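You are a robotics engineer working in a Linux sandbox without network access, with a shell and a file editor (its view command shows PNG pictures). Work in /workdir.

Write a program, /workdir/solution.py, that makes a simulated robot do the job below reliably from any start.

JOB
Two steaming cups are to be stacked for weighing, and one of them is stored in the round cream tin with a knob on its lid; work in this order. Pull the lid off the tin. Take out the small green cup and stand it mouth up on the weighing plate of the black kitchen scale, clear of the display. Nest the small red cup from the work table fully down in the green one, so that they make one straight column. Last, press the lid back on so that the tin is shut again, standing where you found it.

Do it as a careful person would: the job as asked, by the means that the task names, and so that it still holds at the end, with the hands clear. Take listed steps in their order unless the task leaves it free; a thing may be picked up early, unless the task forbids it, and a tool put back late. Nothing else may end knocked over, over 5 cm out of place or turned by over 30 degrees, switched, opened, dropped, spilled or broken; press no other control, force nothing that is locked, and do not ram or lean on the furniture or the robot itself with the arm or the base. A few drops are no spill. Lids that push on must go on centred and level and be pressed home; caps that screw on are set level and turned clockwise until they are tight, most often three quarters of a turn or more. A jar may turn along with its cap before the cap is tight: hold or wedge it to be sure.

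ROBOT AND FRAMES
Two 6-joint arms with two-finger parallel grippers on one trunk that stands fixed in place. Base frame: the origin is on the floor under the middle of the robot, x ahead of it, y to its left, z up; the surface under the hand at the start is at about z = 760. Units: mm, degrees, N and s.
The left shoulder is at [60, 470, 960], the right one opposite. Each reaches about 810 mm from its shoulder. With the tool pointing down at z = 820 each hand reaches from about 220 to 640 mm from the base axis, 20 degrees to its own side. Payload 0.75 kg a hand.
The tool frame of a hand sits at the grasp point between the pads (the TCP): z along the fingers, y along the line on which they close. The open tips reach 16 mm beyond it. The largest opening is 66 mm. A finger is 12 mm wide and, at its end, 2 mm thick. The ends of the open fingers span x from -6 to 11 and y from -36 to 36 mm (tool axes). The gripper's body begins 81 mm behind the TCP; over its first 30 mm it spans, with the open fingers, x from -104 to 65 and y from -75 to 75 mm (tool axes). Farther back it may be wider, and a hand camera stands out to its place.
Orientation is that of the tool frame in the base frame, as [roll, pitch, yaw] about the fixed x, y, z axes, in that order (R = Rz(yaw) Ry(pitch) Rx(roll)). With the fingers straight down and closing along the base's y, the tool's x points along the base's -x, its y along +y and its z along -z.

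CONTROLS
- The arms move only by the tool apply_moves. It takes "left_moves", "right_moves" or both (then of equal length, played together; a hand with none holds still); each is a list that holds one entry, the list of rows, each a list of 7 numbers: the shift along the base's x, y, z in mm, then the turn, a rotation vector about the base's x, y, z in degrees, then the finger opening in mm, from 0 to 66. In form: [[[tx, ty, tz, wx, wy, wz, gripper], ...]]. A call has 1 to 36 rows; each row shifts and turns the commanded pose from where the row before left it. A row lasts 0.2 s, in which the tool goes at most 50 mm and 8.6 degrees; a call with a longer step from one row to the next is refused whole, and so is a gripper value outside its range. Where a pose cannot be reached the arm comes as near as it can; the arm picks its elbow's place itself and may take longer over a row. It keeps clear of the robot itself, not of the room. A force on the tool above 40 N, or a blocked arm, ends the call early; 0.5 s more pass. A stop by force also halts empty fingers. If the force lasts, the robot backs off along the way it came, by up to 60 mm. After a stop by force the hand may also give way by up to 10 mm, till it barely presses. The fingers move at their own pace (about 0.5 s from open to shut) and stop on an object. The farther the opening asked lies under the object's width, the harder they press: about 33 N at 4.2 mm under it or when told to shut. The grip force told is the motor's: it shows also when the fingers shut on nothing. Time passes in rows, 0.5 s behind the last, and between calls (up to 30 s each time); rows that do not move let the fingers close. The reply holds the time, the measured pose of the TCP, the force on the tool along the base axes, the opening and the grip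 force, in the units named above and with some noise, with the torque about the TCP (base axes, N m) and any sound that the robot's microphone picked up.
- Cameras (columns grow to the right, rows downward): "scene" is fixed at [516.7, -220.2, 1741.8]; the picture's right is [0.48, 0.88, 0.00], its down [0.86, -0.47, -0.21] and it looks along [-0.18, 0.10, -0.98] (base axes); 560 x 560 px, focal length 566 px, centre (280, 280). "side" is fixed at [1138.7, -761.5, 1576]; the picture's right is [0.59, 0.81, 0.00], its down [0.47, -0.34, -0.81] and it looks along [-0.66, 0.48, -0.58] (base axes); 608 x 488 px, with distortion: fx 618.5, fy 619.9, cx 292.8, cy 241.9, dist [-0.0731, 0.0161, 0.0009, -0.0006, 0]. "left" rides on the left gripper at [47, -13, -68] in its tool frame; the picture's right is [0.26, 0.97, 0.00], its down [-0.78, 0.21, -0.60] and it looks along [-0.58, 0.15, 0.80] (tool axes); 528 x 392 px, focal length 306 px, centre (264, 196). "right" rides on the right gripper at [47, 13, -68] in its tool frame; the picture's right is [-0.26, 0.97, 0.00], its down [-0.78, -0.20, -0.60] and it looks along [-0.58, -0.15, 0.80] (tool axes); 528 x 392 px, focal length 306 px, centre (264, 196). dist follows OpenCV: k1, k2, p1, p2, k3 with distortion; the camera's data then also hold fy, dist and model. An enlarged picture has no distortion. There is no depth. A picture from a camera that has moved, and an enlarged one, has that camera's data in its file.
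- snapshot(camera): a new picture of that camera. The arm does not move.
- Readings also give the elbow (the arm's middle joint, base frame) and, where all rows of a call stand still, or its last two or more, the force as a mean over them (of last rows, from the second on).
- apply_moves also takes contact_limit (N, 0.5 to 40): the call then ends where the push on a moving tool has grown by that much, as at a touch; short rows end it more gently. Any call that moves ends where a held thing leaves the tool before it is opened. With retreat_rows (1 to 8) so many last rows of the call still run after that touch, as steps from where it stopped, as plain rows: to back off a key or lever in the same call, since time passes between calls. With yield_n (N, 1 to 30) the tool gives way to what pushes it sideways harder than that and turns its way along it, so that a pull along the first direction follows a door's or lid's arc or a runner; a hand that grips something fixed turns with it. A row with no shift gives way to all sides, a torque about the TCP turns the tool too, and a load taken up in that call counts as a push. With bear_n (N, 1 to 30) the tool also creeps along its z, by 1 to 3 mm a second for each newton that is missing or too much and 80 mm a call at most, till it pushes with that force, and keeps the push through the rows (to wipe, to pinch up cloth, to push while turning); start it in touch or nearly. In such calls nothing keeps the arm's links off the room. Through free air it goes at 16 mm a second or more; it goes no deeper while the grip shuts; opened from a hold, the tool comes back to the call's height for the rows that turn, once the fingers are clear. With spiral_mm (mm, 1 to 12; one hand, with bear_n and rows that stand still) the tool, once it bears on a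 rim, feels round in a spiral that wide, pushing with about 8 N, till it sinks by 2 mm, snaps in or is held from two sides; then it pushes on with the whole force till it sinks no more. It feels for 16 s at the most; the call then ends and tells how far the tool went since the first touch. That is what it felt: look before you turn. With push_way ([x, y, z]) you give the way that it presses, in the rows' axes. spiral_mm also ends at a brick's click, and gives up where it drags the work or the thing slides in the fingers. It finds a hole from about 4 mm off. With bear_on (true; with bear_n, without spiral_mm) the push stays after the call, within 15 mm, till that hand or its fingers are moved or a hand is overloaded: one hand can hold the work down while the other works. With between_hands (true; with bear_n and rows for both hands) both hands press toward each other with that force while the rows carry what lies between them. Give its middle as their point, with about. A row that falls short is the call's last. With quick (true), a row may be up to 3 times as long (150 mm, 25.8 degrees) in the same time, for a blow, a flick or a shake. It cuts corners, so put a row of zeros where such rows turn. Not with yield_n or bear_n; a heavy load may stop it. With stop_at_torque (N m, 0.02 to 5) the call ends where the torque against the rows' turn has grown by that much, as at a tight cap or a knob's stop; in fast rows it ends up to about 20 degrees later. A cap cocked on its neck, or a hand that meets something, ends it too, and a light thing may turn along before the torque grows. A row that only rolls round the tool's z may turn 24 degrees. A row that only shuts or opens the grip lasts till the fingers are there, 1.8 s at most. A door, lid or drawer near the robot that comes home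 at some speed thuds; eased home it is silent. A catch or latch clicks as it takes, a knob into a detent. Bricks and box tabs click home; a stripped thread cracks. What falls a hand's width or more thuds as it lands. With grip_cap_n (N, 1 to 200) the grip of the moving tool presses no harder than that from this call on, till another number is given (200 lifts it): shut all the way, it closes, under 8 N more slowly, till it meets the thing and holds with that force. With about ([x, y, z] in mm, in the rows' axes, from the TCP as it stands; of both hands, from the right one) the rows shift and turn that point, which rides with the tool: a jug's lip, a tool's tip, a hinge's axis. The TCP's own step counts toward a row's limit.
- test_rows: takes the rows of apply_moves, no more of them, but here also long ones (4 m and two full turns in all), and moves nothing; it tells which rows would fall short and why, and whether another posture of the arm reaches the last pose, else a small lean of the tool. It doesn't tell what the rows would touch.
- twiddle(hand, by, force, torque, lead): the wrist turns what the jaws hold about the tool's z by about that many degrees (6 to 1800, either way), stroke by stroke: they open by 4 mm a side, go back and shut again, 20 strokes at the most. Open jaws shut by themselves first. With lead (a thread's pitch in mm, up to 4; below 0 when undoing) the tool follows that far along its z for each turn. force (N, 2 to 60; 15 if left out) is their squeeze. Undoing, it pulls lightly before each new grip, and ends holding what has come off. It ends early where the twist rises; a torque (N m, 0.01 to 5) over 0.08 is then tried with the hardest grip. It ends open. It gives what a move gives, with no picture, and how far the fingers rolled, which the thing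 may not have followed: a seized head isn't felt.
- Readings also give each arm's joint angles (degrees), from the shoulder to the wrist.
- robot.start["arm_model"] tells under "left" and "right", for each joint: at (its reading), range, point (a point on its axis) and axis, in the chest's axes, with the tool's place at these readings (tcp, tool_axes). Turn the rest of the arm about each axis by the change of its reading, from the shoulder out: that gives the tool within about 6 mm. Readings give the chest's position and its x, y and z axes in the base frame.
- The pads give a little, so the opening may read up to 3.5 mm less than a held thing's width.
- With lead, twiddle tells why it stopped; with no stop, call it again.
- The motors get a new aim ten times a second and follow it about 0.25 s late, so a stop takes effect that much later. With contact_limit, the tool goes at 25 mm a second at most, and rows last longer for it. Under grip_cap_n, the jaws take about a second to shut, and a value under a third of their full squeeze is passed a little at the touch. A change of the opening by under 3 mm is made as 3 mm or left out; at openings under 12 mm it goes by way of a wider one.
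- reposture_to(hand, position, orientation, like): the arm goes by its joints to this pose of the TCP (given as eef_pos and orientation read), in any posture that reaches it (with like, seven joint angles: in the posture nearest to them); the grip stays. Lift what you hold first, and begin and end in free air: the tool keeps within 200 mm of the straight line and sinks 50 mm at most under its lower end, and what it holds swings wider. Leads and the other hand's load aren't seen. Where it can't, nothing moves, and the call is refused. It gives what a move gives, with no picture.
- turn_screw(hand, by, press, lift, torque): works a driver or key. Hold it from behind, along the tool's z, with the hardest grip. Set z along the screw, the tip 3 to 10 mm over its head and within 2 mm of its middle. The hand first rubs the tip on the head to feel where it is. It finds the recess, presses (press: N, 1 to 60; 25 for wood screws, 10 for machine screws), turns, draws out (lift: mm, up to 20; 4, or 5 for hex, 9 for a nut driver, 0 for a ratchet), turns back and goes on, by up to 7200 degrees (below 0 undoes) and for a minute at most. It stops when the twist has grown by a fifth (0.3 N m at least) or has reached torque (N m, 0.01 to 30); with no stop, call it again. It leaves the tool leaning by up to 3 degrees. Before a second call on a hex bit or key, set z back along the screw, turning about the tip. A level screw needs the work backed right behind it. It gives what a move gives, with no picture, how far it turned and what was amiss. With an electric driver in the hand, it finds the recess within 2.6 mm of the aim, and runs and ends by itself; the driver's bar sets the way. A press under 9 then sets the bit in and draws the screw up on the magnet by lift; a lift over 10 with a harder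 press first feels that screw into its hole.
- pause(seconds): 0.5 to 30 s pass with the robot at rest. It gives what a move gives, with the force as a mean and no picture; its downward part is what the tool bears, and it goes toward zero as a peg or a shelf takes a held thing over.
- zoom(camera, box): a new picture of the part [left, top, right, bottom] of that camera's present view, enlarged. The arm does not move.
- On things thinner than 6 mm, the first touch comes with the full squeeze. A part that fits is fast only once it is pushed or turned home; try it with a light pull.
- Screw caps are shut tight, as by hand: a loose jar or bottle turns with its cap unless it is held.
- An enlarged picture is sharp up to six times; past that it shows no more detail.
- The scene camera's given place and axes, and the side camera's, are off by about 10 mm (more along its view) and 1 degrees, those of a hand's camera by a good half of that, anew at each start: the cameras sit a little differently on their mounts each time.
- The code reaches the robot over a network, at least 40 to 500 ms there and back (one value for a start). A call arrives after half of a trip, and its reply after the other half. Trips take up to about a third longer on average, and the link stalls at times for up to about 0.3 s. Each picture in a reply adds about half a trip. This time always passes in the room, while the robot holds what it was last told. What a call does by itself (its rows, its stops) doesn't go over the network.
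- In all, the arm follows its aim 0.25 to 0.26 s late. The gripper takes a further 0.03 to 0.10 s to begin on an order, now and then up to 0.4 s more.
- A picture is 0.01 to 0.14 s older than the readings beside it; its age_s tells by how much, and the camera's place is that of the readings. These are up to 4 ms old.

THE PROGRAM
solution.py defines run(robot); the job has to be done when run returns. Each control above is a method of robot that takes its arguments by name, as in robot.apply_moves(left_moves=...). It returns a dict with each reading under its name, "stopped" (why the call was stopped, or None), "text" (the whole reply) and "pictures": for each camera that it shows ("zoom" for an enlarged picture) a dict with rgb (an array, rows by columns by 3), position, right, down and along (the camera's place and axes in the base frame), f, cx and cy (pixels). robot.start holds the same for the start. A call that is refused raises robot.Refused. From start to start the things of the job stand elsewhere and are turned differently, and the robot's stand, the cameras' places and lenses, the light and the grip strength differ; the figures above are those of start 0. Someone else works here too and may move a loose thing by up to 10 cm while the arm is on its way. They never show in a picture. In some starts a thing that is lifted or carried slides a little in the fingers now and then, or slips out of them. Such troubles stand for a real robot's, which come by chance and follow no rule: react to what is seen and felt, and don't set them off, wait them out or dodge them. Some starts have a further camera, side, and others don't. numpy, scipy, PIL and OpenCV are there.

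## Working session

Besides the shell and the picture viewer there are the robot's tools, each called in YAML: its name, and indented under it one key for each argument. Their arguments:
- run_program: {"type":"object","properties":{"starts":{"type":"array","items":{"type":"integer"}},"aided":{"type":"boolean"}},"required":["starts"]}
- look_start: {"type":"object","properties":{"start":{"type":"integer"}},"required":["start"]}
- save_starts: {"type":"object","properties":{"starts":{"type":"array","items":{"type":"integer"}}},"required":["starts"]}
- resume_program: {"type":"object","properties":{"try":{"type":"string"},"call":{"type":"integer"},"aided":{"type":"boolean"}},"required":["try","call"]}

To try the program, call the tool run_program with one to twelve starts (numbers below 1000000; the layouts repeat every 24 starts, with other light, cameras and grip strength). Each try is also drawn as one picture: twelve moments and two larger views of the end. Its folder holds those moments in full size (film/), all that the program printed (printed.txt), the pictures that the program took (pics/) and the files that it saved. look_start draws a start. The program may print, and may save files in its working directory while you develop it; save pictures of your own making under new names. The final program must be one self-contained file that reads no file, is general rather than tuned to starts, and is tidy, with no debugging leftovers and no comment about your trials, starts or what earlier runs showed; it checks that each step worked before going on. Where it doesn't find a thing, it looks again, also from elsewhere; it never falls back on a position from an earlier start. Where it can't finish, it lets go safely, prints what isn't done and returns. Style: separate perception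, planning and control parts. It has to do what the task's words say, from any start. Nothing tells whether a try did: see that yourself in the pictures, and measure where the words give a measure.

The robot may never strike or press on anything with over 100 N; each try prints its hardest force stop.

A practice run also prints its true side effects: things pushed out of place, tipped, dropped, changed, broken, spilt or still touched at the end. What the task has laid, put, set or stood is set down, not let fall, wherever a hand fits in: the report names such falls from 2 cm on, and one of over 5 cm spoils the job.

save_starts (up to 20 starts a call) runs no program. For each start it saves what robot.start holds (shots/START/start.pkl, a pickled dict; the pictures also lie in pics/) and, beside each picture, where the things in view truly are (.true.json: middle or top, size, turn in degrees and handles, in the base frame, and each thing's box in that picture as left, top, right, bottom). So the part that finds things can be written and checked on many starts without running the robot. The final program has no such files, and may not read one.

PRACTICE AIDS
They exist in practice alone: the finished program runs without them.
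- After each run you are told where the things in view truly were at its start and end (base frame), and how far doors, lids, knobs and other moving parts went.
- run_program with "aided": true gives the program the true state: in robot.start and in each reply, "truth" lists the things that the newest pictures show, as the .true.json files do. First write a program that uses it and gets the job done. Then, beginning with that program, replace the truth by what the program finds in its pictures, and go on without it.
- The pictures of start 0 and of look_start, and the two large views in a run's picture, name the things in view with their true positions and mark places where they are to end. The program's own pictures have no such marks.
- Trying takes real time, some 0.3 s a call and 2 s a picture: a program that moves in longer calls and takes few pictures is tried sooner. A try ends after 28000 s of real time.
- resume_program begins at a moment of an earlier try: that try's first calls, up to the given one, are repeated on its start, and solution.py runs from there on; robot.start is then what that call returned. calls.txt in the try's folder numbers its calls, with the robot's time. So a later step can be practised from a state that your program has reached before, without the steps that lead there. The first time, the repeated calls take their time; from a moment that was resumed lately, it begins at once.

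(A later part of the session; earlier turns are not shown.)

```bash
cd /workdir; cat src/c2_fit.py src/c3_find.py
```

```text
def channels(view, sigma=0.9):
    """Red, green and blue, scaled so that the light parts of the picture are near 1."""
    rgb = smooth(view.rgb, sigma)
    return np.moveaxis(rgb / np.float32(np.percentile(rgb[::4, ::4].mean(2), 85)), 2, 0)


def redness(view):
    r, g, b = channels(view)
    return r - g


def greenness(view):
    r, g, b = channels(view)
    return g - (r + b) / 2


def woodiness(view):
    r, g, b = channels(view)
    return (r - b) / (r + b + 0.05)


def darkness(view):
    return -channels(view).mean(0)


def colour(view):
    r, g, b = channels(view)
    return np.dstack([(r + g + b) / 3, 2 * (r - g), 1.5 * (g - b)])


class Part:
    """A convex solid of revolution about z: its profile (radius, height), the picture field that falls
    at its outline, the least fall that counts as an edge, and the share of the outline that can show one."""

    def __init__(self, profile, field, contrast, count=90, clear=1.0):
        self.points = np.concatenate([radius * CIRCLE + height * UP for radius, height in profile])
        angles = np.linspace(0, 2 * np.pi, count, endpoint=False)
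        self.normals = np.c_[np.cos(angles), np.sin(angles)]
        self.field, self.contrast, self.clear = field, contrast, clear

    def outline(self, view, centre, rotation):
        """The points of the solid, in its own frame, that lie on its outline in the view."""
        return self.points[(view.project(centre + self.points @ rotation.T) @ self.normals.T).argmax(0)]


CUP_PROFILE = [(30.0, 0), (30.2, -0.8), (20.0, -26.5), (18.5, -29.0)]
LID_PROFILE = [(64.8, -39), (65.4, -37), (64.6, -22.8), (61.6, -19.6), (57.7, -17.4), (18, -12.4)]
KNOB_PROFILE = [(8.5, -4.2), (10.2, -2), (10.4, 0.5), (9.4, 3.5), (7, 5)]
SHAPES = {
    "red": [Part(CUP_PROFILE, redness, 0.04)],
    "green": [Part(CUP_PROFILE, greenness, 0.025)],
    "lid": [Part(KNOB_PROFILE, woodiness, 0.03, 48, 0.75), Part(LID_PROFILE, colour, 0.03, 120)],
    "tin": [Part([(61.5, 0)], darkness, 0.04, 120)],
}
AXIS_ERROR = {"red": 1.5, "green": 1.5, "lid": 0.3, "tin": 2.5}

FALLEN_TILTS = {"red": (25, 45, 61, 75, 155, 175), "green": (25, 45, 61, 75, 155, 175), "lid": range(10, 66, 7)}


def body_points(name, centre, axis):
    return centre + SHAPES[name][-1].points @ tilt_to(axis).T


class Fit:
    """The pose of a round thing, and how much of its outline bears it out."""

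    def __init__(self, centre, axis=UP, seen=0.0, agree=0.0):
        self.centre, self.axis, self.seen, self.agree = centre, axis, seen, agree

    @property
    def tilt(self):
        return np.degrees(np.arccos(np.clip(self.axis[2], -1, 1)))

    @property
    def rest_axis(self):
        """The axis, with a tilt too small to be real left out."""
        return self.axis if self.tilt > 6 else UP


def outline_contrast(view, part, field, pose, centres, half):
    """How well the picture bears out a part's outline, with the pose shifted to each of the centres."""
    rotation = tilt_to(pose.axis)
    pixels = view.project(centres[:, None] + part.outline(view, pose.centre, rotation)[::2] @ rotation.T)
    drop = np.clip(fall(field, pixels, part.normals[::2], half) / part.contrast, -2, 5)
    return (drop * view.shows(pixels)).mean(1)


def search_shape(view, parts, fields, guess, spread, height_spread, pinned):
    """The centre near the guess where the outline has the most contrast."""
    scale = view.pixels_per_mm(guess.centre)
    step = max(2.5 / scale, spread / 16)
    across = np.arange(-spread, spread + step / 2, step)
    heights = np.linspace(-height_spread, height_spread, 2 * int(np.ceil(height_spread / 6)) + 1)
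    shifts = np.stack(np.meshgrid(across, across, heights), -1).reshape(-1, 3)
    centres = guess.centre + shifts - np.outer(shifts @ pinned, pinned)
    half = max(1.5, 0.7 * step * scale)
    return centres[sum(outline_contrast(view, *each, guess, centres, half) for each in zip(parts, fields)).argmax()]


def fallen_poses(view, name, place, count=14):
    """The likeliest poses of a fallen thing whose knob or middle is seen at a place."""
    part, poses = SHAPES[name][-1], []
    field = np.ascontiguousarray(part.field(view))
    along_sight = np.array([view.on_level(view.project(place), TABLE + height) for height in range(12, 130, 8)])
    for tilt in FALLEN_TILTS[name]:
        for azimuth in range(0, 360, 20 if name in CUPS else 10):
            axis = turn(UP * azimuth) @ turn([0, tilt, 0]) @ UP
            centres = along_sight[:8] + 12 * axis if name in CUPS else along_sight
            scores = outline_contrast(view, part, field, Fit(place, axis), centres, 2.5 * view.pixels_per_mm(place))
            poses.append((scores.max(), Fit(centres[scores.argmax()], axis)))
    return [pose for _, pose in sorted(poses, key=lambda entry: -entry[0])[:count]]


def fit_shape(view, name, guess, spread, height_spread, tilt_spread, pinned=np.zeros(3)):
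    """Fits a round thing to its outline. The spreads tell how well the guess is known;
    along a pinned direction, its centre and axis are known exactly."""
    parts = SHAPES[name]
    fields = [np.ascontiguousarray(part.field(view)) for part in parts]
    guessed = tilt_to(guess.axis)

    def rotation_of(x):
        return guessed @ turn(np.r_[x[3:], 0])

    state = np.r_[search_shape(view, parts, fields, guess, spread, height_spread, pinned), 0, 0]
    scale = view.pixels_per_mm(guess.centre)
    for reach in (max(4, 3 * scale), max(3, 1.6 * scale), 2.5, 2):
        rotation = rotation_of(state)
        points = [part.outline(view, state[:3], rotation) for part in parts]
        edges, visible, strong = [], [], []
        for part, field, own in zip(parts, fields, points):
            pixels = view.project(state[:3] + own @ rotation.T)
            found, strength = find_edges(field, pixels, part.normals, reach)
            edges.append(found)
            visible.append(view.shows(pixels) & view.shows(found))
            strong.append(strength > part.contrast)
        used = np.concatenate(visible) & np.concatenate(strong)
        points, edges = np.vstack(points), np.vstack(edges)
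        normals = np.vstack([part.normals for part in parts])

        def misfit(x):
            return ((edges - view.project(x[:3] + points @ rotation_of(x).T)) * normals).sum(1)

        def cost(x):
            robust = misfit(x)[used] / (0.12 * reach)
            robust = np.sign(robust) * np.sqrt(np.log1p(robust ** 2))
            shift, swing = x[:3] - guess.centre, np.degrees(rotation_of(x)[:, 2] - guess.axis)
            return np.r_[0.4 * robust, shift[2] / height_spread, x[3:] / tilt_spread,
                         3 * shift @ pinned, 2 * swing @ pinned]
        state = least_squares(cost, state, max_nfev=20).x
    good = np.split(used & (np.abs(misfit(state)) < 1.2), np.cumsum([len(v) for v in visible])[:-1])
    return Fit(state[:3], rotation_of(state)[:, 2], min(v.mean() for v in visible),
               min(g.sum() / max(v.sum(), 1) / part.clear for g, v, part in zip(good, visible, parts)))


def best_fit(view, name, guesses, spread, height_spread, tilt_spread):
    """The best fit from any of the guesses, or None where the picture bears none out."""
    def merit(fit):
        lowest = body_points(name, fit.centre, fit.axis)[:, 2].min() - TABLE
        unreal = name in CUPS and (lowest < -7 or fit.tilt > MOUTH_DOWN and lowest > SCALE_HEIGHT + 5)
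        return fit.agree * (fit.seen > 0.25 and not unreal)

    fits = sorted((fit_shape(view, name, guess, spread, height_spread, tilt_spread) for guess in guesses), key=merit)
    fits += [fit_shape(view, name, fit, 4, 8, tilt_spread) for fit in fits[-1 - len(fits) // 8:] if 0.3 < fit.agree < 0.8]
    fit = max(fits, key=merit)
    return fit if merit(fit) > 0.5 else None



class Plan:
    """A view resampled onto a level plane, as seen from straight above."""

    def __init__(self, view, height, step, low=(130, -780), high=(800, 620)):
        x, y = np.meshgrid(np.arange(low[0], high[0], step), np.arange(low[1], high[1], step), indexing="ij")
        self.points = np.dstack([x, y, np.full(x.shape, height)]).astype(float)
        self.pixels = view.project(self.points)
        self.shown = view.shows(self.pixels)
        self.step = step

    def image(self, field):
        return sample(np.ascontiguousarray(field), self.pixels)

    def ring_mean(self, image, inner, outer):
        """The mean of what is shown between two radii around each point, and its share of the ring."""
        half = int(outer / self.step)
        radius = np.hypot(*np.mgrid[-half:half + 1, -half:half + 1]) * self.step
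        ring = np.float32((radius >= inner) & (radius <= outer))
        total, share = (cv2.filter2D(np.float32(a), -1, ring / ring.sum(), borderType=cv2.BORDER_CONSTANT)
                        for a in (image * self.shown, self.shown))
        return total / np.maximum(share, 1e-3), share

    def peaks(self, score, count, apart):
        best = (score == ndimage.maximum_filter(score, int(apart / self.step))) & (score > 0)
        return self.points[best][np.argsort(-score[best])[:count]]


def blob_score(plan, view, name):
    """How much a disc of the thing's colour stands out from the ring around it."""
    r, g, b = channels(view)
    if name == "lid":
        image = plan.image((r - b) / (r + b + 0.05))
        inside, share = plan.ring_mean(image, 0, 9)
        around = plan.ring_mean(image, 15, 48)[0]
        spread = np.sqrt(np.maximum(plan.ring_mean(image ** 2, 15, 48)[0] - around ** 2, 0))
        light = plan.ring_mean(plan.image(g), 15, 48)[0]
        return (inside - around - 4 * spread - 0.05) * (light > 0.6) * (share > 0.7)
    if name == "tin":
        image = plan.image(-np.log((r + g + b) / 3 + 0.05))
        inside, share = plan.ring_mean(image, 35, 58)
        around = plan.ring_mean(image, 66, 78)[0]
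        grey = np.abs(plan.ring_mean(image, 35, 58)[0] - 0.8) < 0.7
        return (inside - around - 0.15) * grey * (share > 0.4)
    own, other, least = (r, g, 0.28) if name == "red" else (g, r, 0.2)
    image = plan.image((own - np.maximum(other, b)) / (own + 0.1))
    inside, share = plan.ring_mean(image, 0, 27)
    return (inside - np.maximum(plan.ring_mean(image, 42, 54)[0], 0) - least) * (share > 0.4)


def find_round(view, name, height, count=2):
    """The likeliest places of a round thing in the view, if it stands at about that height."""
    plan = Plan(view, height, 2.5)
    return list(plan.peaks(blob_score(plan, view, name), count, 60))


def find_pose(view, name, guess, tilt_spread):
    """The pose of a round thing at the guess or anywhere in the view, upright or fallen, or None."""
    places = [place for height in HEIGHTS[name] for place in find_round(view, name, height)]
    lift = 12.0 * (name in CUPS)
    fit = best_fit(view, name, [Fit(guess)] + [Fit(place + lift * UP) for place in places], 20, 18, tilt_spread)
    if name in FALLEN_TILTS and places and (fit is None or fit.agree < 0.72):
        place = min(places, key=lambda place: apart(place, fit.centre if fit else guess))
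        fallen = best_fit(view, name, fallen_poses(view, name, place), 8, 10, 15)
        if fallen and fallen.agree > (fit.agree + 0.1 if fit else 0.6):
            return fallen
    return fit


def box_outline(half, corner, spacing):
    """Points along the sides of a level rectangle, short of its corners, and their outward normals."""
    points, normals = [], []
    for normal in np.array([[1, 0, 0], [-1, 0, 0], [0, 1, 0], [0, -1, 0]]):
        along = np.cross(UP, normal)
        length = abs(along @ half) - corner
        for shift in np.linspace(-length, length, int(2 * length / spacing) + 1):
            points.append(normal * half + along * shift)
            normals.append(normal)
    return np.array(points), np.array(normals)


class Scale:
    """The pose of the scale, fitted to its outline from a guess. Its x runs from the display to the plate."""

    def __init__(self, view, centre, yaw):
        points, outward = box_outline(SCALE_HALF, 18, 9)
        side_shows = (((view.position - centre) @ turn(UP * yaw) - points) * outward).sum(1) > 0
        points = points - np.outer(side_shows, UP * (SCALE_HEIGHT - 3))
        dark = -np.log(0.08 - darkness(view))
        state = np.r_[centre[:2], yaw]

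        def outline(x, margin=0.0):
            return view.project([x[0], x[1], centre[2]] + (points + margin * outward) @ turn(UP * x[2]).T)

        for reach in np.maximum(np.array([14, 7, 5]) * view.pixels_per_mm(centre), 2.5):
            pixels = outline(state)
            normals = unit(outline(state, 1.0) - pixels)
            found, strength = find_edges(dark, pixels, normals, reach)
            used = (strength > 0.1) & view.shows(pixels) & view.shows(found)

            def misfit(x):
                return np.r_[((found - outline(x)) * normals).sum(1) * used, 0.05 * (x - state)]
            state = least_squares(misfit, state, loss="cauchy", f_scale=0.3 * reach, max_nfev=20).x
        self.agree = (used & (np.abs(misfit(state)[:-3]) < 0.7 * reach)).mean()
        self.centre, self.axes = np.r_[state[:2], centre[2]], turn(UP * state[2])
        self.plate = self.centre + self.axes @ [PLATE_SHIFT, 0, 0]


def find_scale(view):
    """The black scale with its light display, or None."""
    plan = Plan(view, TABLE + SCALE_HEIGHT, 5.0, (50, -860), (900, 700))
    if plan.shown.sum() < 200:
        return None
    grey = plan.image(-darkness(view))
    light = np.float32(np.clip(grey / np.percentile(grey[plan.shown], 90) / 0.15 - 3, -1, 1) * plan.shown)
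    grid = np.dstack([*np.mgrid[-32:33, -32:33] * plan.step, np.zeros((65, 65))])

    def match(pattern):
        return cv2.filter2D(light, -1, np.float32(pattern / np.abs(pattern).sum()), borderType=cv2.BORDER_CONSTANT)

    best = (0.0, None, None)
    for yaw in range(-180, 180, 8):
        local = grid @ turn(UP * yaw)
        beyond = (np.abs(local) - SCALE_HALF)[..., :2].max(-1)
        display = np.all(np.abs(local - DISPLAY_CENTRE) <= DISPLAY_HALF, -1)
        score = match(np.where(beyond > 0, beyond < 25, 4 * display - 0.6 * ~display)) * (match(1.0 * display) > 0)
        at = np.unravel_index(score.argmax(), score.shape)
        best = max(best, (score[at], plan.points[at], yaw), key=lambda entry: entry[0])
    scale = Scale(view, *best[1:]) if best[0] > 0.45 else None
    return scale if scale and scale.agree > 0.4 else None


def clutter_map(view, step=4.0):
    """The table as a plan, and how unlike the bare table each of its points looks."""
    plan = Plan(view, TABLE, step, (130, -860), (800, 700))
    logs = np.log(cv2.medianBlur(plan.image(np.dstack(channels(view))), 5) + 0.05)
    light, tint = logs.mean(2), logs - logs.mean(2, keepdims=True)
    usual = plan.shown & (np.abs(light - np.percentile(light[plan.shown], 70)) < 0.3)
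    odd = np.maximum(np.linalg.norm(tint - np.median(tint[usual], 0), axis=2) / 0.18,
                     np.abs(light - np.median(light[usual])) / 0.6)
    edges = ndimage.gaussian_gradient_magnitude(light, 1.0) / 0.07
    return plan, np.where(plan.shown, np.maximum(odd, edges), np.inf)


def free_spots(view, radius, landmarks):
    """Points with bare table all round them, and how far it reaches. Bare ground counts as
    table only where it runs up to one of the landmarks, which are known to stand on it."""
    plan, clutter = clutter_map(view)
    patches = ndimage.label(clutter < 1)[0]
    beside = np.any([apart(plan.points, place) < 140 for place in landmarks], 0)
    table = np.isin(patches, patches[beside & (patches > 0)])
    room = ndimage.distance_transform_edt(np.pad(table, 1))[1:-1, 1:-1] * plan.step
    free = room[::3, ::3] > radius
    return plan.points[::3, ::3][free], room[::3, ::3][free]
```

```bash
cd /workdir; cat src/d1_plan.py src/d2_arm.py
```

```text
# ------------------------------------------------------------------ planning

class Kinematics:
    """Forward and inverse kinematics of one arm, from the robot's own model of it."""

    def __init__(self, model, chest):
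        self.joints = [i for i, axis in enumerate(model["axis"]) if np.linalg.norm(axis) > 0.5]
        self.zero = np.array(model["at"])[self.joints]
        self.points = np.array(model["point"])[self.joints] + chest
        self.axes = unit(np.array(model["axis"])[self.joints])
        self.tcp = np.array(model["tcp"]) + chest
        self.tool = Rotation.from_matrix(np.array(model["tool_axes"]).T).as_matrix()
        self.shoulder = self.points[1]

    def forward(self, q):
        rotation, shift, axes, points = np.eye(3), np.zeros(3), [], []
        for axis, point, angle in zip(self.axes, self.points, q - self.zero):
            axes.append(rotation @ axis)
            points.append(rotation @ point + shift)
            step = turn(axis * angle)
            shift = shift + rotation @ (point - step @ point)
            rotation = rotation @ step
        position, axes = rotation @ self.tcp + shift, np.array(axes)
        jacobian = np.vstack([np.cross(axes, position - np.array(points)).T, axes.T])
        return position, rotation @ self.tool, jacobian

    def inverse(self, position, rotation, q):
        q = np.array(q, float)
        for _ in range(25):
            at, facing, jacobian = self.forward(q)
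            error = np.r_[position - at, cv2.Rodrigues(rotation @ facing.T)[0].ravel()]
            step = np.degrees(np.linalg.solve(jacobian, error))
            q += step / max(1.0, np.abs(step).max() / 12)
            if np.abs(step).max() < 2e-3:
                break
        return q

    def heading(self, point):
        away = np.asarray(point)[:2] - self.shoulder[:2]
        return turn(UP * np.degrees(np.arctan2(away[1], away[0])))

    def facing(self, point, lean=0.0, spin=0.0):
        """Tool orientation at a point: closing across the arm, leaning outward, spun about its axis."""
        return self.heading(point) @ turn([0, -lean, 0]) @ turn(UP * spin) @ TOOL_DOWN

    def strain(self, position, rotation):
        """Below 1 where the arm holds the pose well, neither stretched nor with a straight wrist."""
        wrist = position - WRIST * rotation[:, 2]
        reach, height = apart(wrist, self.shoulder), wrist[2] - self.shoulder[2]
        span = np.hypot(reach, height)
        pitch = np.arccos(min(span / (2 * LINK), 1)) - np.arctan2(height, reach)
        bend = rotation[:, 2] @ self.heading(wrist) @ [-np.sin(pitch), 0, -np.cos(pitch)]
        return max(1 + (span - EASY_REACH) / 90, 1 + (0.27 - bend) / 0.3, 1 + (200 - reach) / 60, 0)

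    def within_reach(self, position, rotation):
        """The position, drawn toward the shoulder if the stretched arm would fall short of it."""
        wrist = position - WRIST * rotation[:, 2] - self.shoulder
        spare = np.sqrt(max(FULL_REACH ** 2 - wrist[2] ** 2, 0)) - np.linalg.norm(wrist[:2])
        return position + min(spare, 0) * unit(wrist * FLAT)


class Pinch:
    """A hold on a cup's wall, with one finger inside the cup and one outside."""

    OPENING = 20.0

    def __init__(self, kin, cup, spin, side, tilt):
        around = kin.heading(cup) @ turn(UP * spin)
        self.side, self.tilt = side, tilt
        self.outward = side * around[:, 1]
        self.rotation = around @ turn([-side * tilt, 0, 0]) @ TOOL_DOWN
        self.inset = 0.0

    def pose(self, cup, depth, back=0.0):
        """The tool's pose with the fingertips depth below the rim, drawn back along the fingers."""
        radius = CUP_RADIUS - self.inset - depth * np.tan(np.radians(CUP_SLOPE))
        tips, leaning = radius * self.outward - depth * UP, tilt_to(cup.rest_axis)
        return cup.centre + leaning @ (tips - self.rotation @ (FINGERTIP + back * UP)), leaning @ self.rotation

    def held(self, depth):
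        """The centre and axis in the tool frame of a cup that has settled against the pads."""
        axis = turn([-self.side * CUP_SLOPE, 0, 0]) @ -UP
        across = turn([-self.side * CUP_SLOPE, 0, 0]) @ [0, -self.side * (CUP_RADIUS - 2.5), 0]
        return FINGERTIP - UP * depth / np.cos(np.radians(CUP_SLOPE)) + across, axis


HOVER = 35.0
SPINS = (0, 20, -20, 40, -40, 60, -60, 85, -85)
GRIPPER = np.array([[x, y, -81] for x in range(-104, 66, 28) for y in range(-75, 76, 25)] + [[70, 0, -68]]
                   + [[x * depth, y * half, z] for x in (-1, 1) for y in (-1, 1)
                      for depth, half, z in ((6, 12, 8), (12, 20, -5), (18, 31, -27), (28, 37, -52))])


def pose_cost(kin, pose, things, own):
    """Below 1 where the arm reaches a pose well and the gripper stays clear of the table and of
    the things, but for those that stand at the place own."""
    position, rotation = pose
    points = position + GRIPPER @ rotation.T
    overlap = TABLE + 6 - points[:, 2].min()
    for name, place in things.items():
        if apart(place, own) > RADII[name]:
            inside = np.minimum(RADII[name] - apart(points, place), place[2] - points[:, 2])
            overlap = max(overlap, inside.max() + 10)
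    twist = np.abs(turn_vector(kin.facing(position).T @ rotation)[2])
    return max(kin.strain(position, rotation) * 0.97, 0.6) + 0.0003 * twist + (overlap > 0) * (0.5 + overlap / 20)


def standing_cost(kin, pose, things, own):
    """The cost of a pose and of hovering over it."""
    return max(pose_cost(kin, pose, things, own), 0.97 * kin.strain(pose[0] + HOVER * UP, pose[1]))


def plan_pinch(kin, cup, things, target=None):
    """The best pinch on a cup, as (cost, pinch); with a target, it also has to stand the cup there.
    In the tin the fingers stand upright at the widest gap; elsewhere they lie along the cup's wall."""
    from_tin = (cup.centre - things["tin"]) * FLAT
    in_tin = np.linalg.norm(from_tin) < TIN_RADIUS
    plans = []
    for side in (1, -1):
        onward = 0.0 if target is None else min(
            standing_cost(kin, Pinch(kin, target, spin, side, CUP_SLOPE).pose(Fit(target), 14), things, target)
            for spin in SPINS)
        for tilt in (0,) if in_tin else (CUP_SLOPE, 28, 34, 0):
            for spin in SPINS:
                pinch = Pinch(kin, cup.centre, spin, side, tilt)
                if in_tin:
                    toward_wall = from_tin @ pinch.outward
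                    pinch.inset = float(np.clip(7.5 + 0.5 * toward_wall, 0, 7.5))
                    take = pose_cost(kin, pinch.pose(cup, -HOVER), things, cup.centre) + max(toward_wall - 6, 0)
                    dislike = 0.03 * toward_wall
                else:
                    pose = pinch.pose(cup, 10)
                    take = standing_cost(kin, pose, things, cup.centre)
                    dislike = 0.1 * (tilt != CUP_SLOPE) + abs(tilt - CUP_SLOPE) / 80 + 0.3 * pose[1][2, 2]
                cost = max(take, onward)
                plans.append((100 * max(cost - 1, 0) + take + 0.3 * onward + dislike, cost, pinch))
    return min(plans, key=lambda plan: plan[0])[1:]


def plan_knob_hold(kin, lid, things):
    """The tool rotation for the lid's knob. For a leaning lid the tool leans about half as far,
    and so about as far the other way when it sets the lid down."""
    if lid.tilt < 6:
        return kin.facing(lid.centre)
    hinge = unit(np.cross(UP, lid.axis))
    level = [np.array([np.cross(across, -UP), across, -UP]).T for across in (hinge, -hinge)]
    options = [(turn(hinge * share * lid.tilt) @ rotation, share) for rotation in level for share in (0.3, 0.5, 0.7)]
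    return min(options, key=lambda option: pose_cost(kin, (lid.centre, option[0]), things, lid.centre)
               + abs(option[1] - 0.5))[0]


def plan_tipping(kin, cup, things):
    """For a cup on its side: the tool rotation, and the places before and after a push at the top of
    its rim, which tips it onto its foot."""
    top, tin = cup.centre + CUP_RADIUS * unit(UP - cup.axis * cup.axis[2]), things["tin"]
    path = [top + ahead * unit(cup.axis * FLAT) - 10 * UP for ahead in (15, -26)]
    in_tin = apart(top, tin) < TIN_RADIUS
    if in_tin:
        path = [tips - max(apart(tips, tin) - TIN_RADIUS + 22, 0) * unit((tips - tin) * FLAT) for tips in path]
    options = [(turn(lean * about) @ kin.facing(top, spin=spin), lean) for spin in SPINS
               for lean in ((0,) if in_tin else (0, 12, 24)) for about in CIRCLE[::15 if lean else 120]]
    rotation = min(options, key=lambda option: option[1] / 150 + max(
        pose_cost(kin, (tips - option[0] @ FINGERTIP, option[0]), things, top) for tips in path))[0]
    return rotation, *(tips - rotation @ FINGERTIP for tips in path)


def plan_turn_over(kin, cup, things):
    """For a cup that lies mouth down: two leaning tool rotations, one to grip it across its foot
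    and one, with the other side of the hand down, that lays it on its side."""
    def best(leans, spin, point):
        options = [(kin.heading(point) @ turn(UP * swing) @ turn([0, -lean, 0]) @ turn(UP * spin) @ TOOL_DOWN, lean)
                   for swing in range(-120, 121, 15) for lean in leans]
        return min(options, key=lambda option: pose_cost(kin, (point, option[0]), things, point) - option[1] / 100)

    grip, lean = best((35, 40, 45), 0, cup.centre + 24 * UP)
    return grip, best((85 - lean,), 180, cup.centre + 42 * UP)[0]


def lies_on_table(lid):
    return lid.centre[2] < TABLE + LID_HEIGHT + 9 and lid.tilt < 6


def in_workspace(place):
    return 150 < place[0] < 700 and abs(place[1]) < 650


def least_lean(kin, point, back=0.0):
    """The tool pose that points at a point from a distance, leaning outward no more than it must."""
    for lean in range(0, 41, 5):
        rotation = kin.facing(point, lean)
        position = point - rotation @ (back * UP)
        if np.linalg.norm(position - WRIST * rotation[:, 2] - kin.shoulder) < EASY_REACH - 15:
            break
    return position, rotation
# ------------------------------------------------------------------- control

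class JointLag:
    """Each joint trails its command by an offset plus a friction band in the direction
    of travel. A Kalman filter keeps track of both."""

    def __init__(self, kin):
        self.kin = kin
        self.state = np.r_[np.zeros(6), np.ones(6)]
        self.cov = np.diag(np.r_[np.full(6, 0.7), 0.5, 0.15, 0.3, 0.5, 0.5, 0.5] ** 2)

    def design(self, q, way):
        position, rotation, _ = self.kin.forward(q)
        reach = np.linalg.norm((position - 0.7 * WRIST * rotation[:, 2] - self.kin.shoulder)[:2])
        band = np.array([0.14, 0.25 + 0.0018 * reach, 0.42, 0.08, 0.15, 0.1])
        return np.hstack([np.eye(6), np.diag(band * way)])

    def expected(self, q, way):
        return self.design(q, way) @ self.state

    def loosen(self, spread):
        self.cov[:6, :6] += np.eye(6) * spread ** 2

    def update(self, q, way, lag):
        moving = way != 0
        to_joints = np.degrees(np.linalg.inv(self.kin.forward(q)[2]))
        noise = to_joints @ np.diag(np.r_[np.full(3, 0.7), np.radians(np.full(3, 0.2))] ** 2) @ to_joints.T
        design, noise = self.design(q, way)[moving], noise[np.ix_(moving, moving)]
        gain = self.cov @ design.T @ np.linalg.inv(design @ self.cov @ design.T + noise)
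        self.state += gain @ np.clip(lag[moving] - design @ self.state, -3, 3)
        self.state = np.r_[np.clip(self.state[:6], -5, 5), np.clip(self.state[6:], 0.3, 2.0)]
        self.cov -= gain @ design @ self.cov


class Arm:
    """Moves one arm along straight lines, making up for the lag of its joints and for the
    skew by which the tool's true orientation differs from its readings."""

    STILL = np.array([0.03, 0.06, 0.1, 0.15, 0.15, 0.15])

    def __init__(self, robot, side):
        self.robot, self.side = robot, side
        start = robot.start
        self.kin = Kinematics(start["arm_model"][side], np.array(start["chest position"]))
        self.lag = JointLag(self.kin)
        self.skew = np.zeros(3)
        self.snapped = False
        self.read(start)
        self.opening = OPEN
        self.aim, self.q_aim = self.reading, self.q.copy()

    def read(self, reply):
        side = self.side
        self.reading = (np.array(reply[side + "_eef_pos"], float),
                        Rotation.from_euler("xyz", reply[side + "_orientation"], degrees=True).as_matrix())
        self.width = reply[side + "_width"]
        self.force = np.array(reply.get(side + "_mean force", reply[side + "_contact_force"]))
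        self.q = self.kin.inverse(*self.reading, np.array(reply[side + "_joint angles"])[self.kin.joints])
        self.stopped = reply["stopped"]
        for sound in re.findall(r"\b(snap|pop)\b", reply["text"].partition("heard")[2]):
            self.snapped = sound == "snap"
        self.position, self.rotation = self.true_pose(*self.reading)

    def true_pose(self, position, rotation):
        fix = turn(self.kin.heading(position) @ self.skew)
        lever = WRIST * (rotation[:, 2] + UP)
        return position + fix @ lever - lever, fix @ rotation

    def read_pose(self, position, rotation):
        fix = turn(self.kin.heading(position) @ self.skew)
        lever = WRIST * (fix.T @ rotation[:, 2] + UP)
        return position - fix @ lever + lever, fix.T @ rotation

    def command(self, aims, rest=2, **options):
        """Sends joint aims as rows, split where a step would be too long."""
        rows = []
        for q in aims:
            position, rotation, _ = self.kin.forward(q)
            shift, spin = position - self.aim[0], turn_vector(rotation @ self.aim[1].T)
            parts = int(max(np.linalg.norm(shift) / 48, np.linalg.norm(spin) / 8.3)) + 1
            rows += [[*map(float, np.r_[shift, spin] / parts), float(self.opening)]] * parts
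            self.aim, self.q_aim = (position, rotation), q
        rows += [[0.0] * 6 + [float(self.opening)]] * rest
        for first in range(0, len(rows), 36):
            try:
                self.read(self.robot.apply_moves(**{self.side + "_moves": [rows[first:first + 36]]}, **options))
            except self.robot.Refused as refusal:
                self.stopped = f"a move was refused: {refusal}"
            if self.stopped:
                self.aim, self.q_aim = self.reading, self.q.copy()
                self.lag.loosen(0.7)
                raise Setback(self.stopped)

    def follow(self, poses, learn=True):
        """Takes the tool through the poses, one a row."""
        q, aim, reached, way, aims = self.q, self.q_aim, self.q.copy(), np.zeros(6), []
        for pose in poses:
            position, rotation = self.read_pose(*pose)
            q = self.kin.inverse(self.kin.within_reach(position, rotation), rotation, q)
            going = np.abs(q - reached) > self.STILL
            way = np.where(going, np.sign(q - reached), way)
            reached = np.where(going, q, reached)
            aim = np.where(going, q + self.lag.expected(q, way), aim)
            aims.append(aim)
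        self.lag.loosen(0.03 + 0.01 * np.abs(q - self.q).max())
        self.command(aims)
        if learn and way.any():
            self.lag.update(self.q, way, self.q_aim - self.q)

    def move(self, position, rotation, step=30, learn=True):
        """A straight move, in which the tool turns evenly as seen from the shoulder."""
        heading = self.kin.heading
        begin = heading(self.position).T @ self.rotation
        spin = turn_vector(heading(position).T @ rotation @ begin.T)
        shift = position - self.position
        count = int(max(np.linalg.norm(shift) / step, np.linalg.norm(spin) / 7)) + 1
        self.follow([(self.position + shift * t, heading(self.position + shift * t) @ turn(spin * t) @ begin)
                     for t in np.arange(1, count + 1) / count], learn)

    def settle(self, position, rotation, step=30, tolerance=1.2):
        """Moves to a pose in free air and corrects what is left."""
        for _ in range(3):
            self.move(position, rotation, step)
            if np.linalg.norm(self.position - position) < tolerance:
                break

    def push(self, depth):
        """Lowers the command by depth, and tells how far the tool has followed."""
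        height = self.position[2]
        step = np.linalg.solve(self.kin.forward(self.q)[2], [0, 0, -depth, 0, 0, 0])
        self.command([self.q_aim + np.degrees(step)])
        return height - self.position[2]

    def touch_down(self, position, rotation, above, below):
        """Lowers the tool from above a pose to no farther than below it. Tells whether it came to rest on something."""
        self.move(position + above * UP, rotation, step=6, learn=False)
        while self.push(4) > 1.5:
            if self.position[2] < position[2] - below:
                return False
        return True

    def press_home(self):
        """Bears down on what the tool rests on: firmly, and harder till it is heard to snap in."""
        with suppress(Setback):
            for _ in range(12):
                if self.force[2] < (0.6 if self.snapped else 1) * LID_PRESS:
                    self.push(2.5)

    def relax(self):
        """Takes the strain out of the joints, so that the tool stays put when it is freed."""
        self.command([self.q + self.lag.expected(self.q, np.zeros(6))], rest=1)

    def grip(self, opening, force=200):
        self.opening = opening
        self.command([], grip_cap_n=force)
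```

```bash
cd /workdir; cat src/e_hand.py
```

```text
class Load:
    """A held thing: its centre and axis in the tool frame, and where it may be set down."""

    def __init__(self, name, offset, axis, refuge):
        self.name, self.offset, self.axis, self.refuge = name, offset, axis, refuge


class Hand(Arm):
    """An arm with its camera and the thing that it holds."""

    SAFE_HEIGHT = TABLE + 175
    UNKNOWN_SKEW, MOST_SKEW = 4.0, 9.0

    def __init__(self, robot, side):
        super().__init__(robot, side)
        self.picture = robot.start["pictures"][side]
        self.mount = Mount(self.picture, self.position, self.rotation)
        self.mount.add(self.picture, self.width)
        self.skew_spread, self.skew_seen_at = self.UNKNOWN_SKEW, self.position
        self.load = None

    def travel(self, position, rotation):
        """Moves the empty hand over everything on the table."""
        if apart(position, self.position) > 70:
            if self.position[2] < self.SAFE_HEIGHT - 5:
                self.move(at_height(self.position, self.SAFE_HEIGHT), self.rotation)
            if position[2] < self.SAFE_HEIGHT:
                self.move(at_height(position, self.SAFE_HEIGHT), rotation, step=45)
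        self.move(position, rotation, step=45)

    def stand_aside(self):
        place = np.array([300, np.sign(self.kin.shoulder[1]) * 480, 1080])
        if np.linalg.norm(place - self.position) > 30:
            self.travel(place, self.kin.facing(place))

    def look(self):
        self.picture = self.robot.snapshot(camera=self.side)["pictures"][self.side]

    def calibrate(self):
        """Shows the camera the open fingers against changing ground, till their outline is clear."""
        position, rotation = self.position, self.rotation
        for spin in (-35, 35, 70, -70):
            if self.mount.pictures >= (3 if self.mount.measured else 13):
                break
            self.move(position, rotation @ turn(UP * spin))
            self.look()
            self.mount.add(self.picture, self.width)
        if rotation is not self.rotation:
            self.move(position, rotation)

    def view(self, past_load=True):
        view = self.mount.view(self.picture, self.position, self.rotation, self.width)
        if self.load and past_load:
            view.hide(self.load_points())
        return view

    def skew_doubt(self):
        return min(self.skew_spread + 0.008 * np.linalg.norm(self.position - self.skew_seen_at), self.UNKNOWN_SKEW)

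    def learn_skew(self, name, fit):
        """A thing that stands upright tells the skew; its fit is corrected along with the tool's pose."""
        doubt = self.skew_doubt()
        error = self.kin.heading(self.position).T @ turn_vector(tilt_to(UP, fit.axis))
        if np.linalg.norm(self.skew + error) < self.MOST_SKEW:
            gain = doubt ** 2 / (doubt ** 2 + AXIS_ERROR[name] ** 2)
            offset, axis = self.in_tool(fit)
            self.skew = self.skew + gain * error
            self.skew_spread, self.skew_seen_at = doubt * np.sqrt(1 - gain), self.position
            self.position, self.rotation = self.true_pose(*self.reading)
            fit.centre, fit.axis = self.position + self.rotation @ offset, self.rotation @ axis
        return fit

    def in_tool(self, fit):
        return self.rotation.T @ (fit.centre - self.position), self.rotation.T @ fit.axis

    def measure(self, name, guess, spread):
        """The pose of a round thing near the guess in the last picture, or None. What is partly
        hidden by a load tells its distance poorly, so there the guessed height counts for more."""
        fit = best_fit(self.view(), name, [guess], spread, 1.5 if self.load else 8, self.skew_doubt() + 1.5)
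        return fit and self.learn_skew(name, fit)

    def find(self, name, place):
        """Looks for a thing at a place and anywhere else in the camera's view."""
        self.look()
        fit = find_pose(self.view(), name, place, self.skew_doubt() + 1.5)
        return fit and self.learn_skew(name, fit)

    def home_in(self, name, fit, pose_at, tolerance=1.5):
        """Goes to the pose that a thing's place calls for, measuring that place anew as it goes."""
        for _ in range(5):
            self.move(*pose_at(fit), step=20)
            self.look()
            guess = Fit(fit.centre, fit.rest_axis)
            fit = self.measure(name, guess, 9) or self.measure(name, guess, 22)
            if fit is None:
                raise Setback(f"{NAMES[name]} is not where it was seen")
            if np.linalg.norm(self.position - pose_at(fit)[0]) < tolerance:
                break
        return fit

    def vantage(self, name, centre, pose, share):
        """The pose, shifted as little as it takes to show a share of a thing's rim past the load."""
        view = self.view()
        rim = centre + RADII[name] * CIRCLE
        for radius in range(0, 121, 15):
            for shift in radius * CIRCLE[::10]:
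                as_now = (rim - pose[0] - shift) @ pose[1] @ self.rotation.T + self.position
                if view.shows(view.project(as_now)).mean() > share and self.kin.strain(pose[0] + shift, pose[1]) < 1.05:
                    return pose[0] + shift, pose[1]
        return pose

    def load_pose(self):
        return self.position + self.rotation @ self.load.offset, self.rotation @ self.load.axis

    def load_points(self):
        return body_points(self.load.name, *self.load_pose())

    def inspect_load(self):
        """Makes sure that the load is still held, and measures how it sits between the pads."""
        load = self.load
        if self.width < LEAST_WIDTH[load.name]:
            raise Setback(f"{NAMES[load.name]} is not in the fingers")
        self.look()
        view, guess = self.view(False), Fit(*self.load_pose())
        pinned = self.rotation[:, 1] * (load.name in CUPS)
        near, wide = (fit_shape(view, load.name, guess, spread, spread, spread, pinned) for spread in (4, 14))
        fit = wide if wide.agree > near.agree + 0.1 else near
        if fit.agree > 0.45:
            load.offset, load.axis = self.in_tool(fit)

    def pose_for(self, centre, rotation, axis=UP):
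        """The tool pose, near the rotation, that brings the load to a centre and an axis."""
        rotation = tilt_to(axis, rotation @ self.load.axis) @ rotation
        return centre - rotation @ self.load.offset, rotation

    def release(self):
        """Eases the fingers off the load, draws them back and opens them."""
        self.relax()
        self.load = None
        self.grip(min(self.width + 12, OPEN))
        self.move(self.position - 30 * self.rotation[:, 2], self.rotation, step=10)
        self.grip(OPEN)
```

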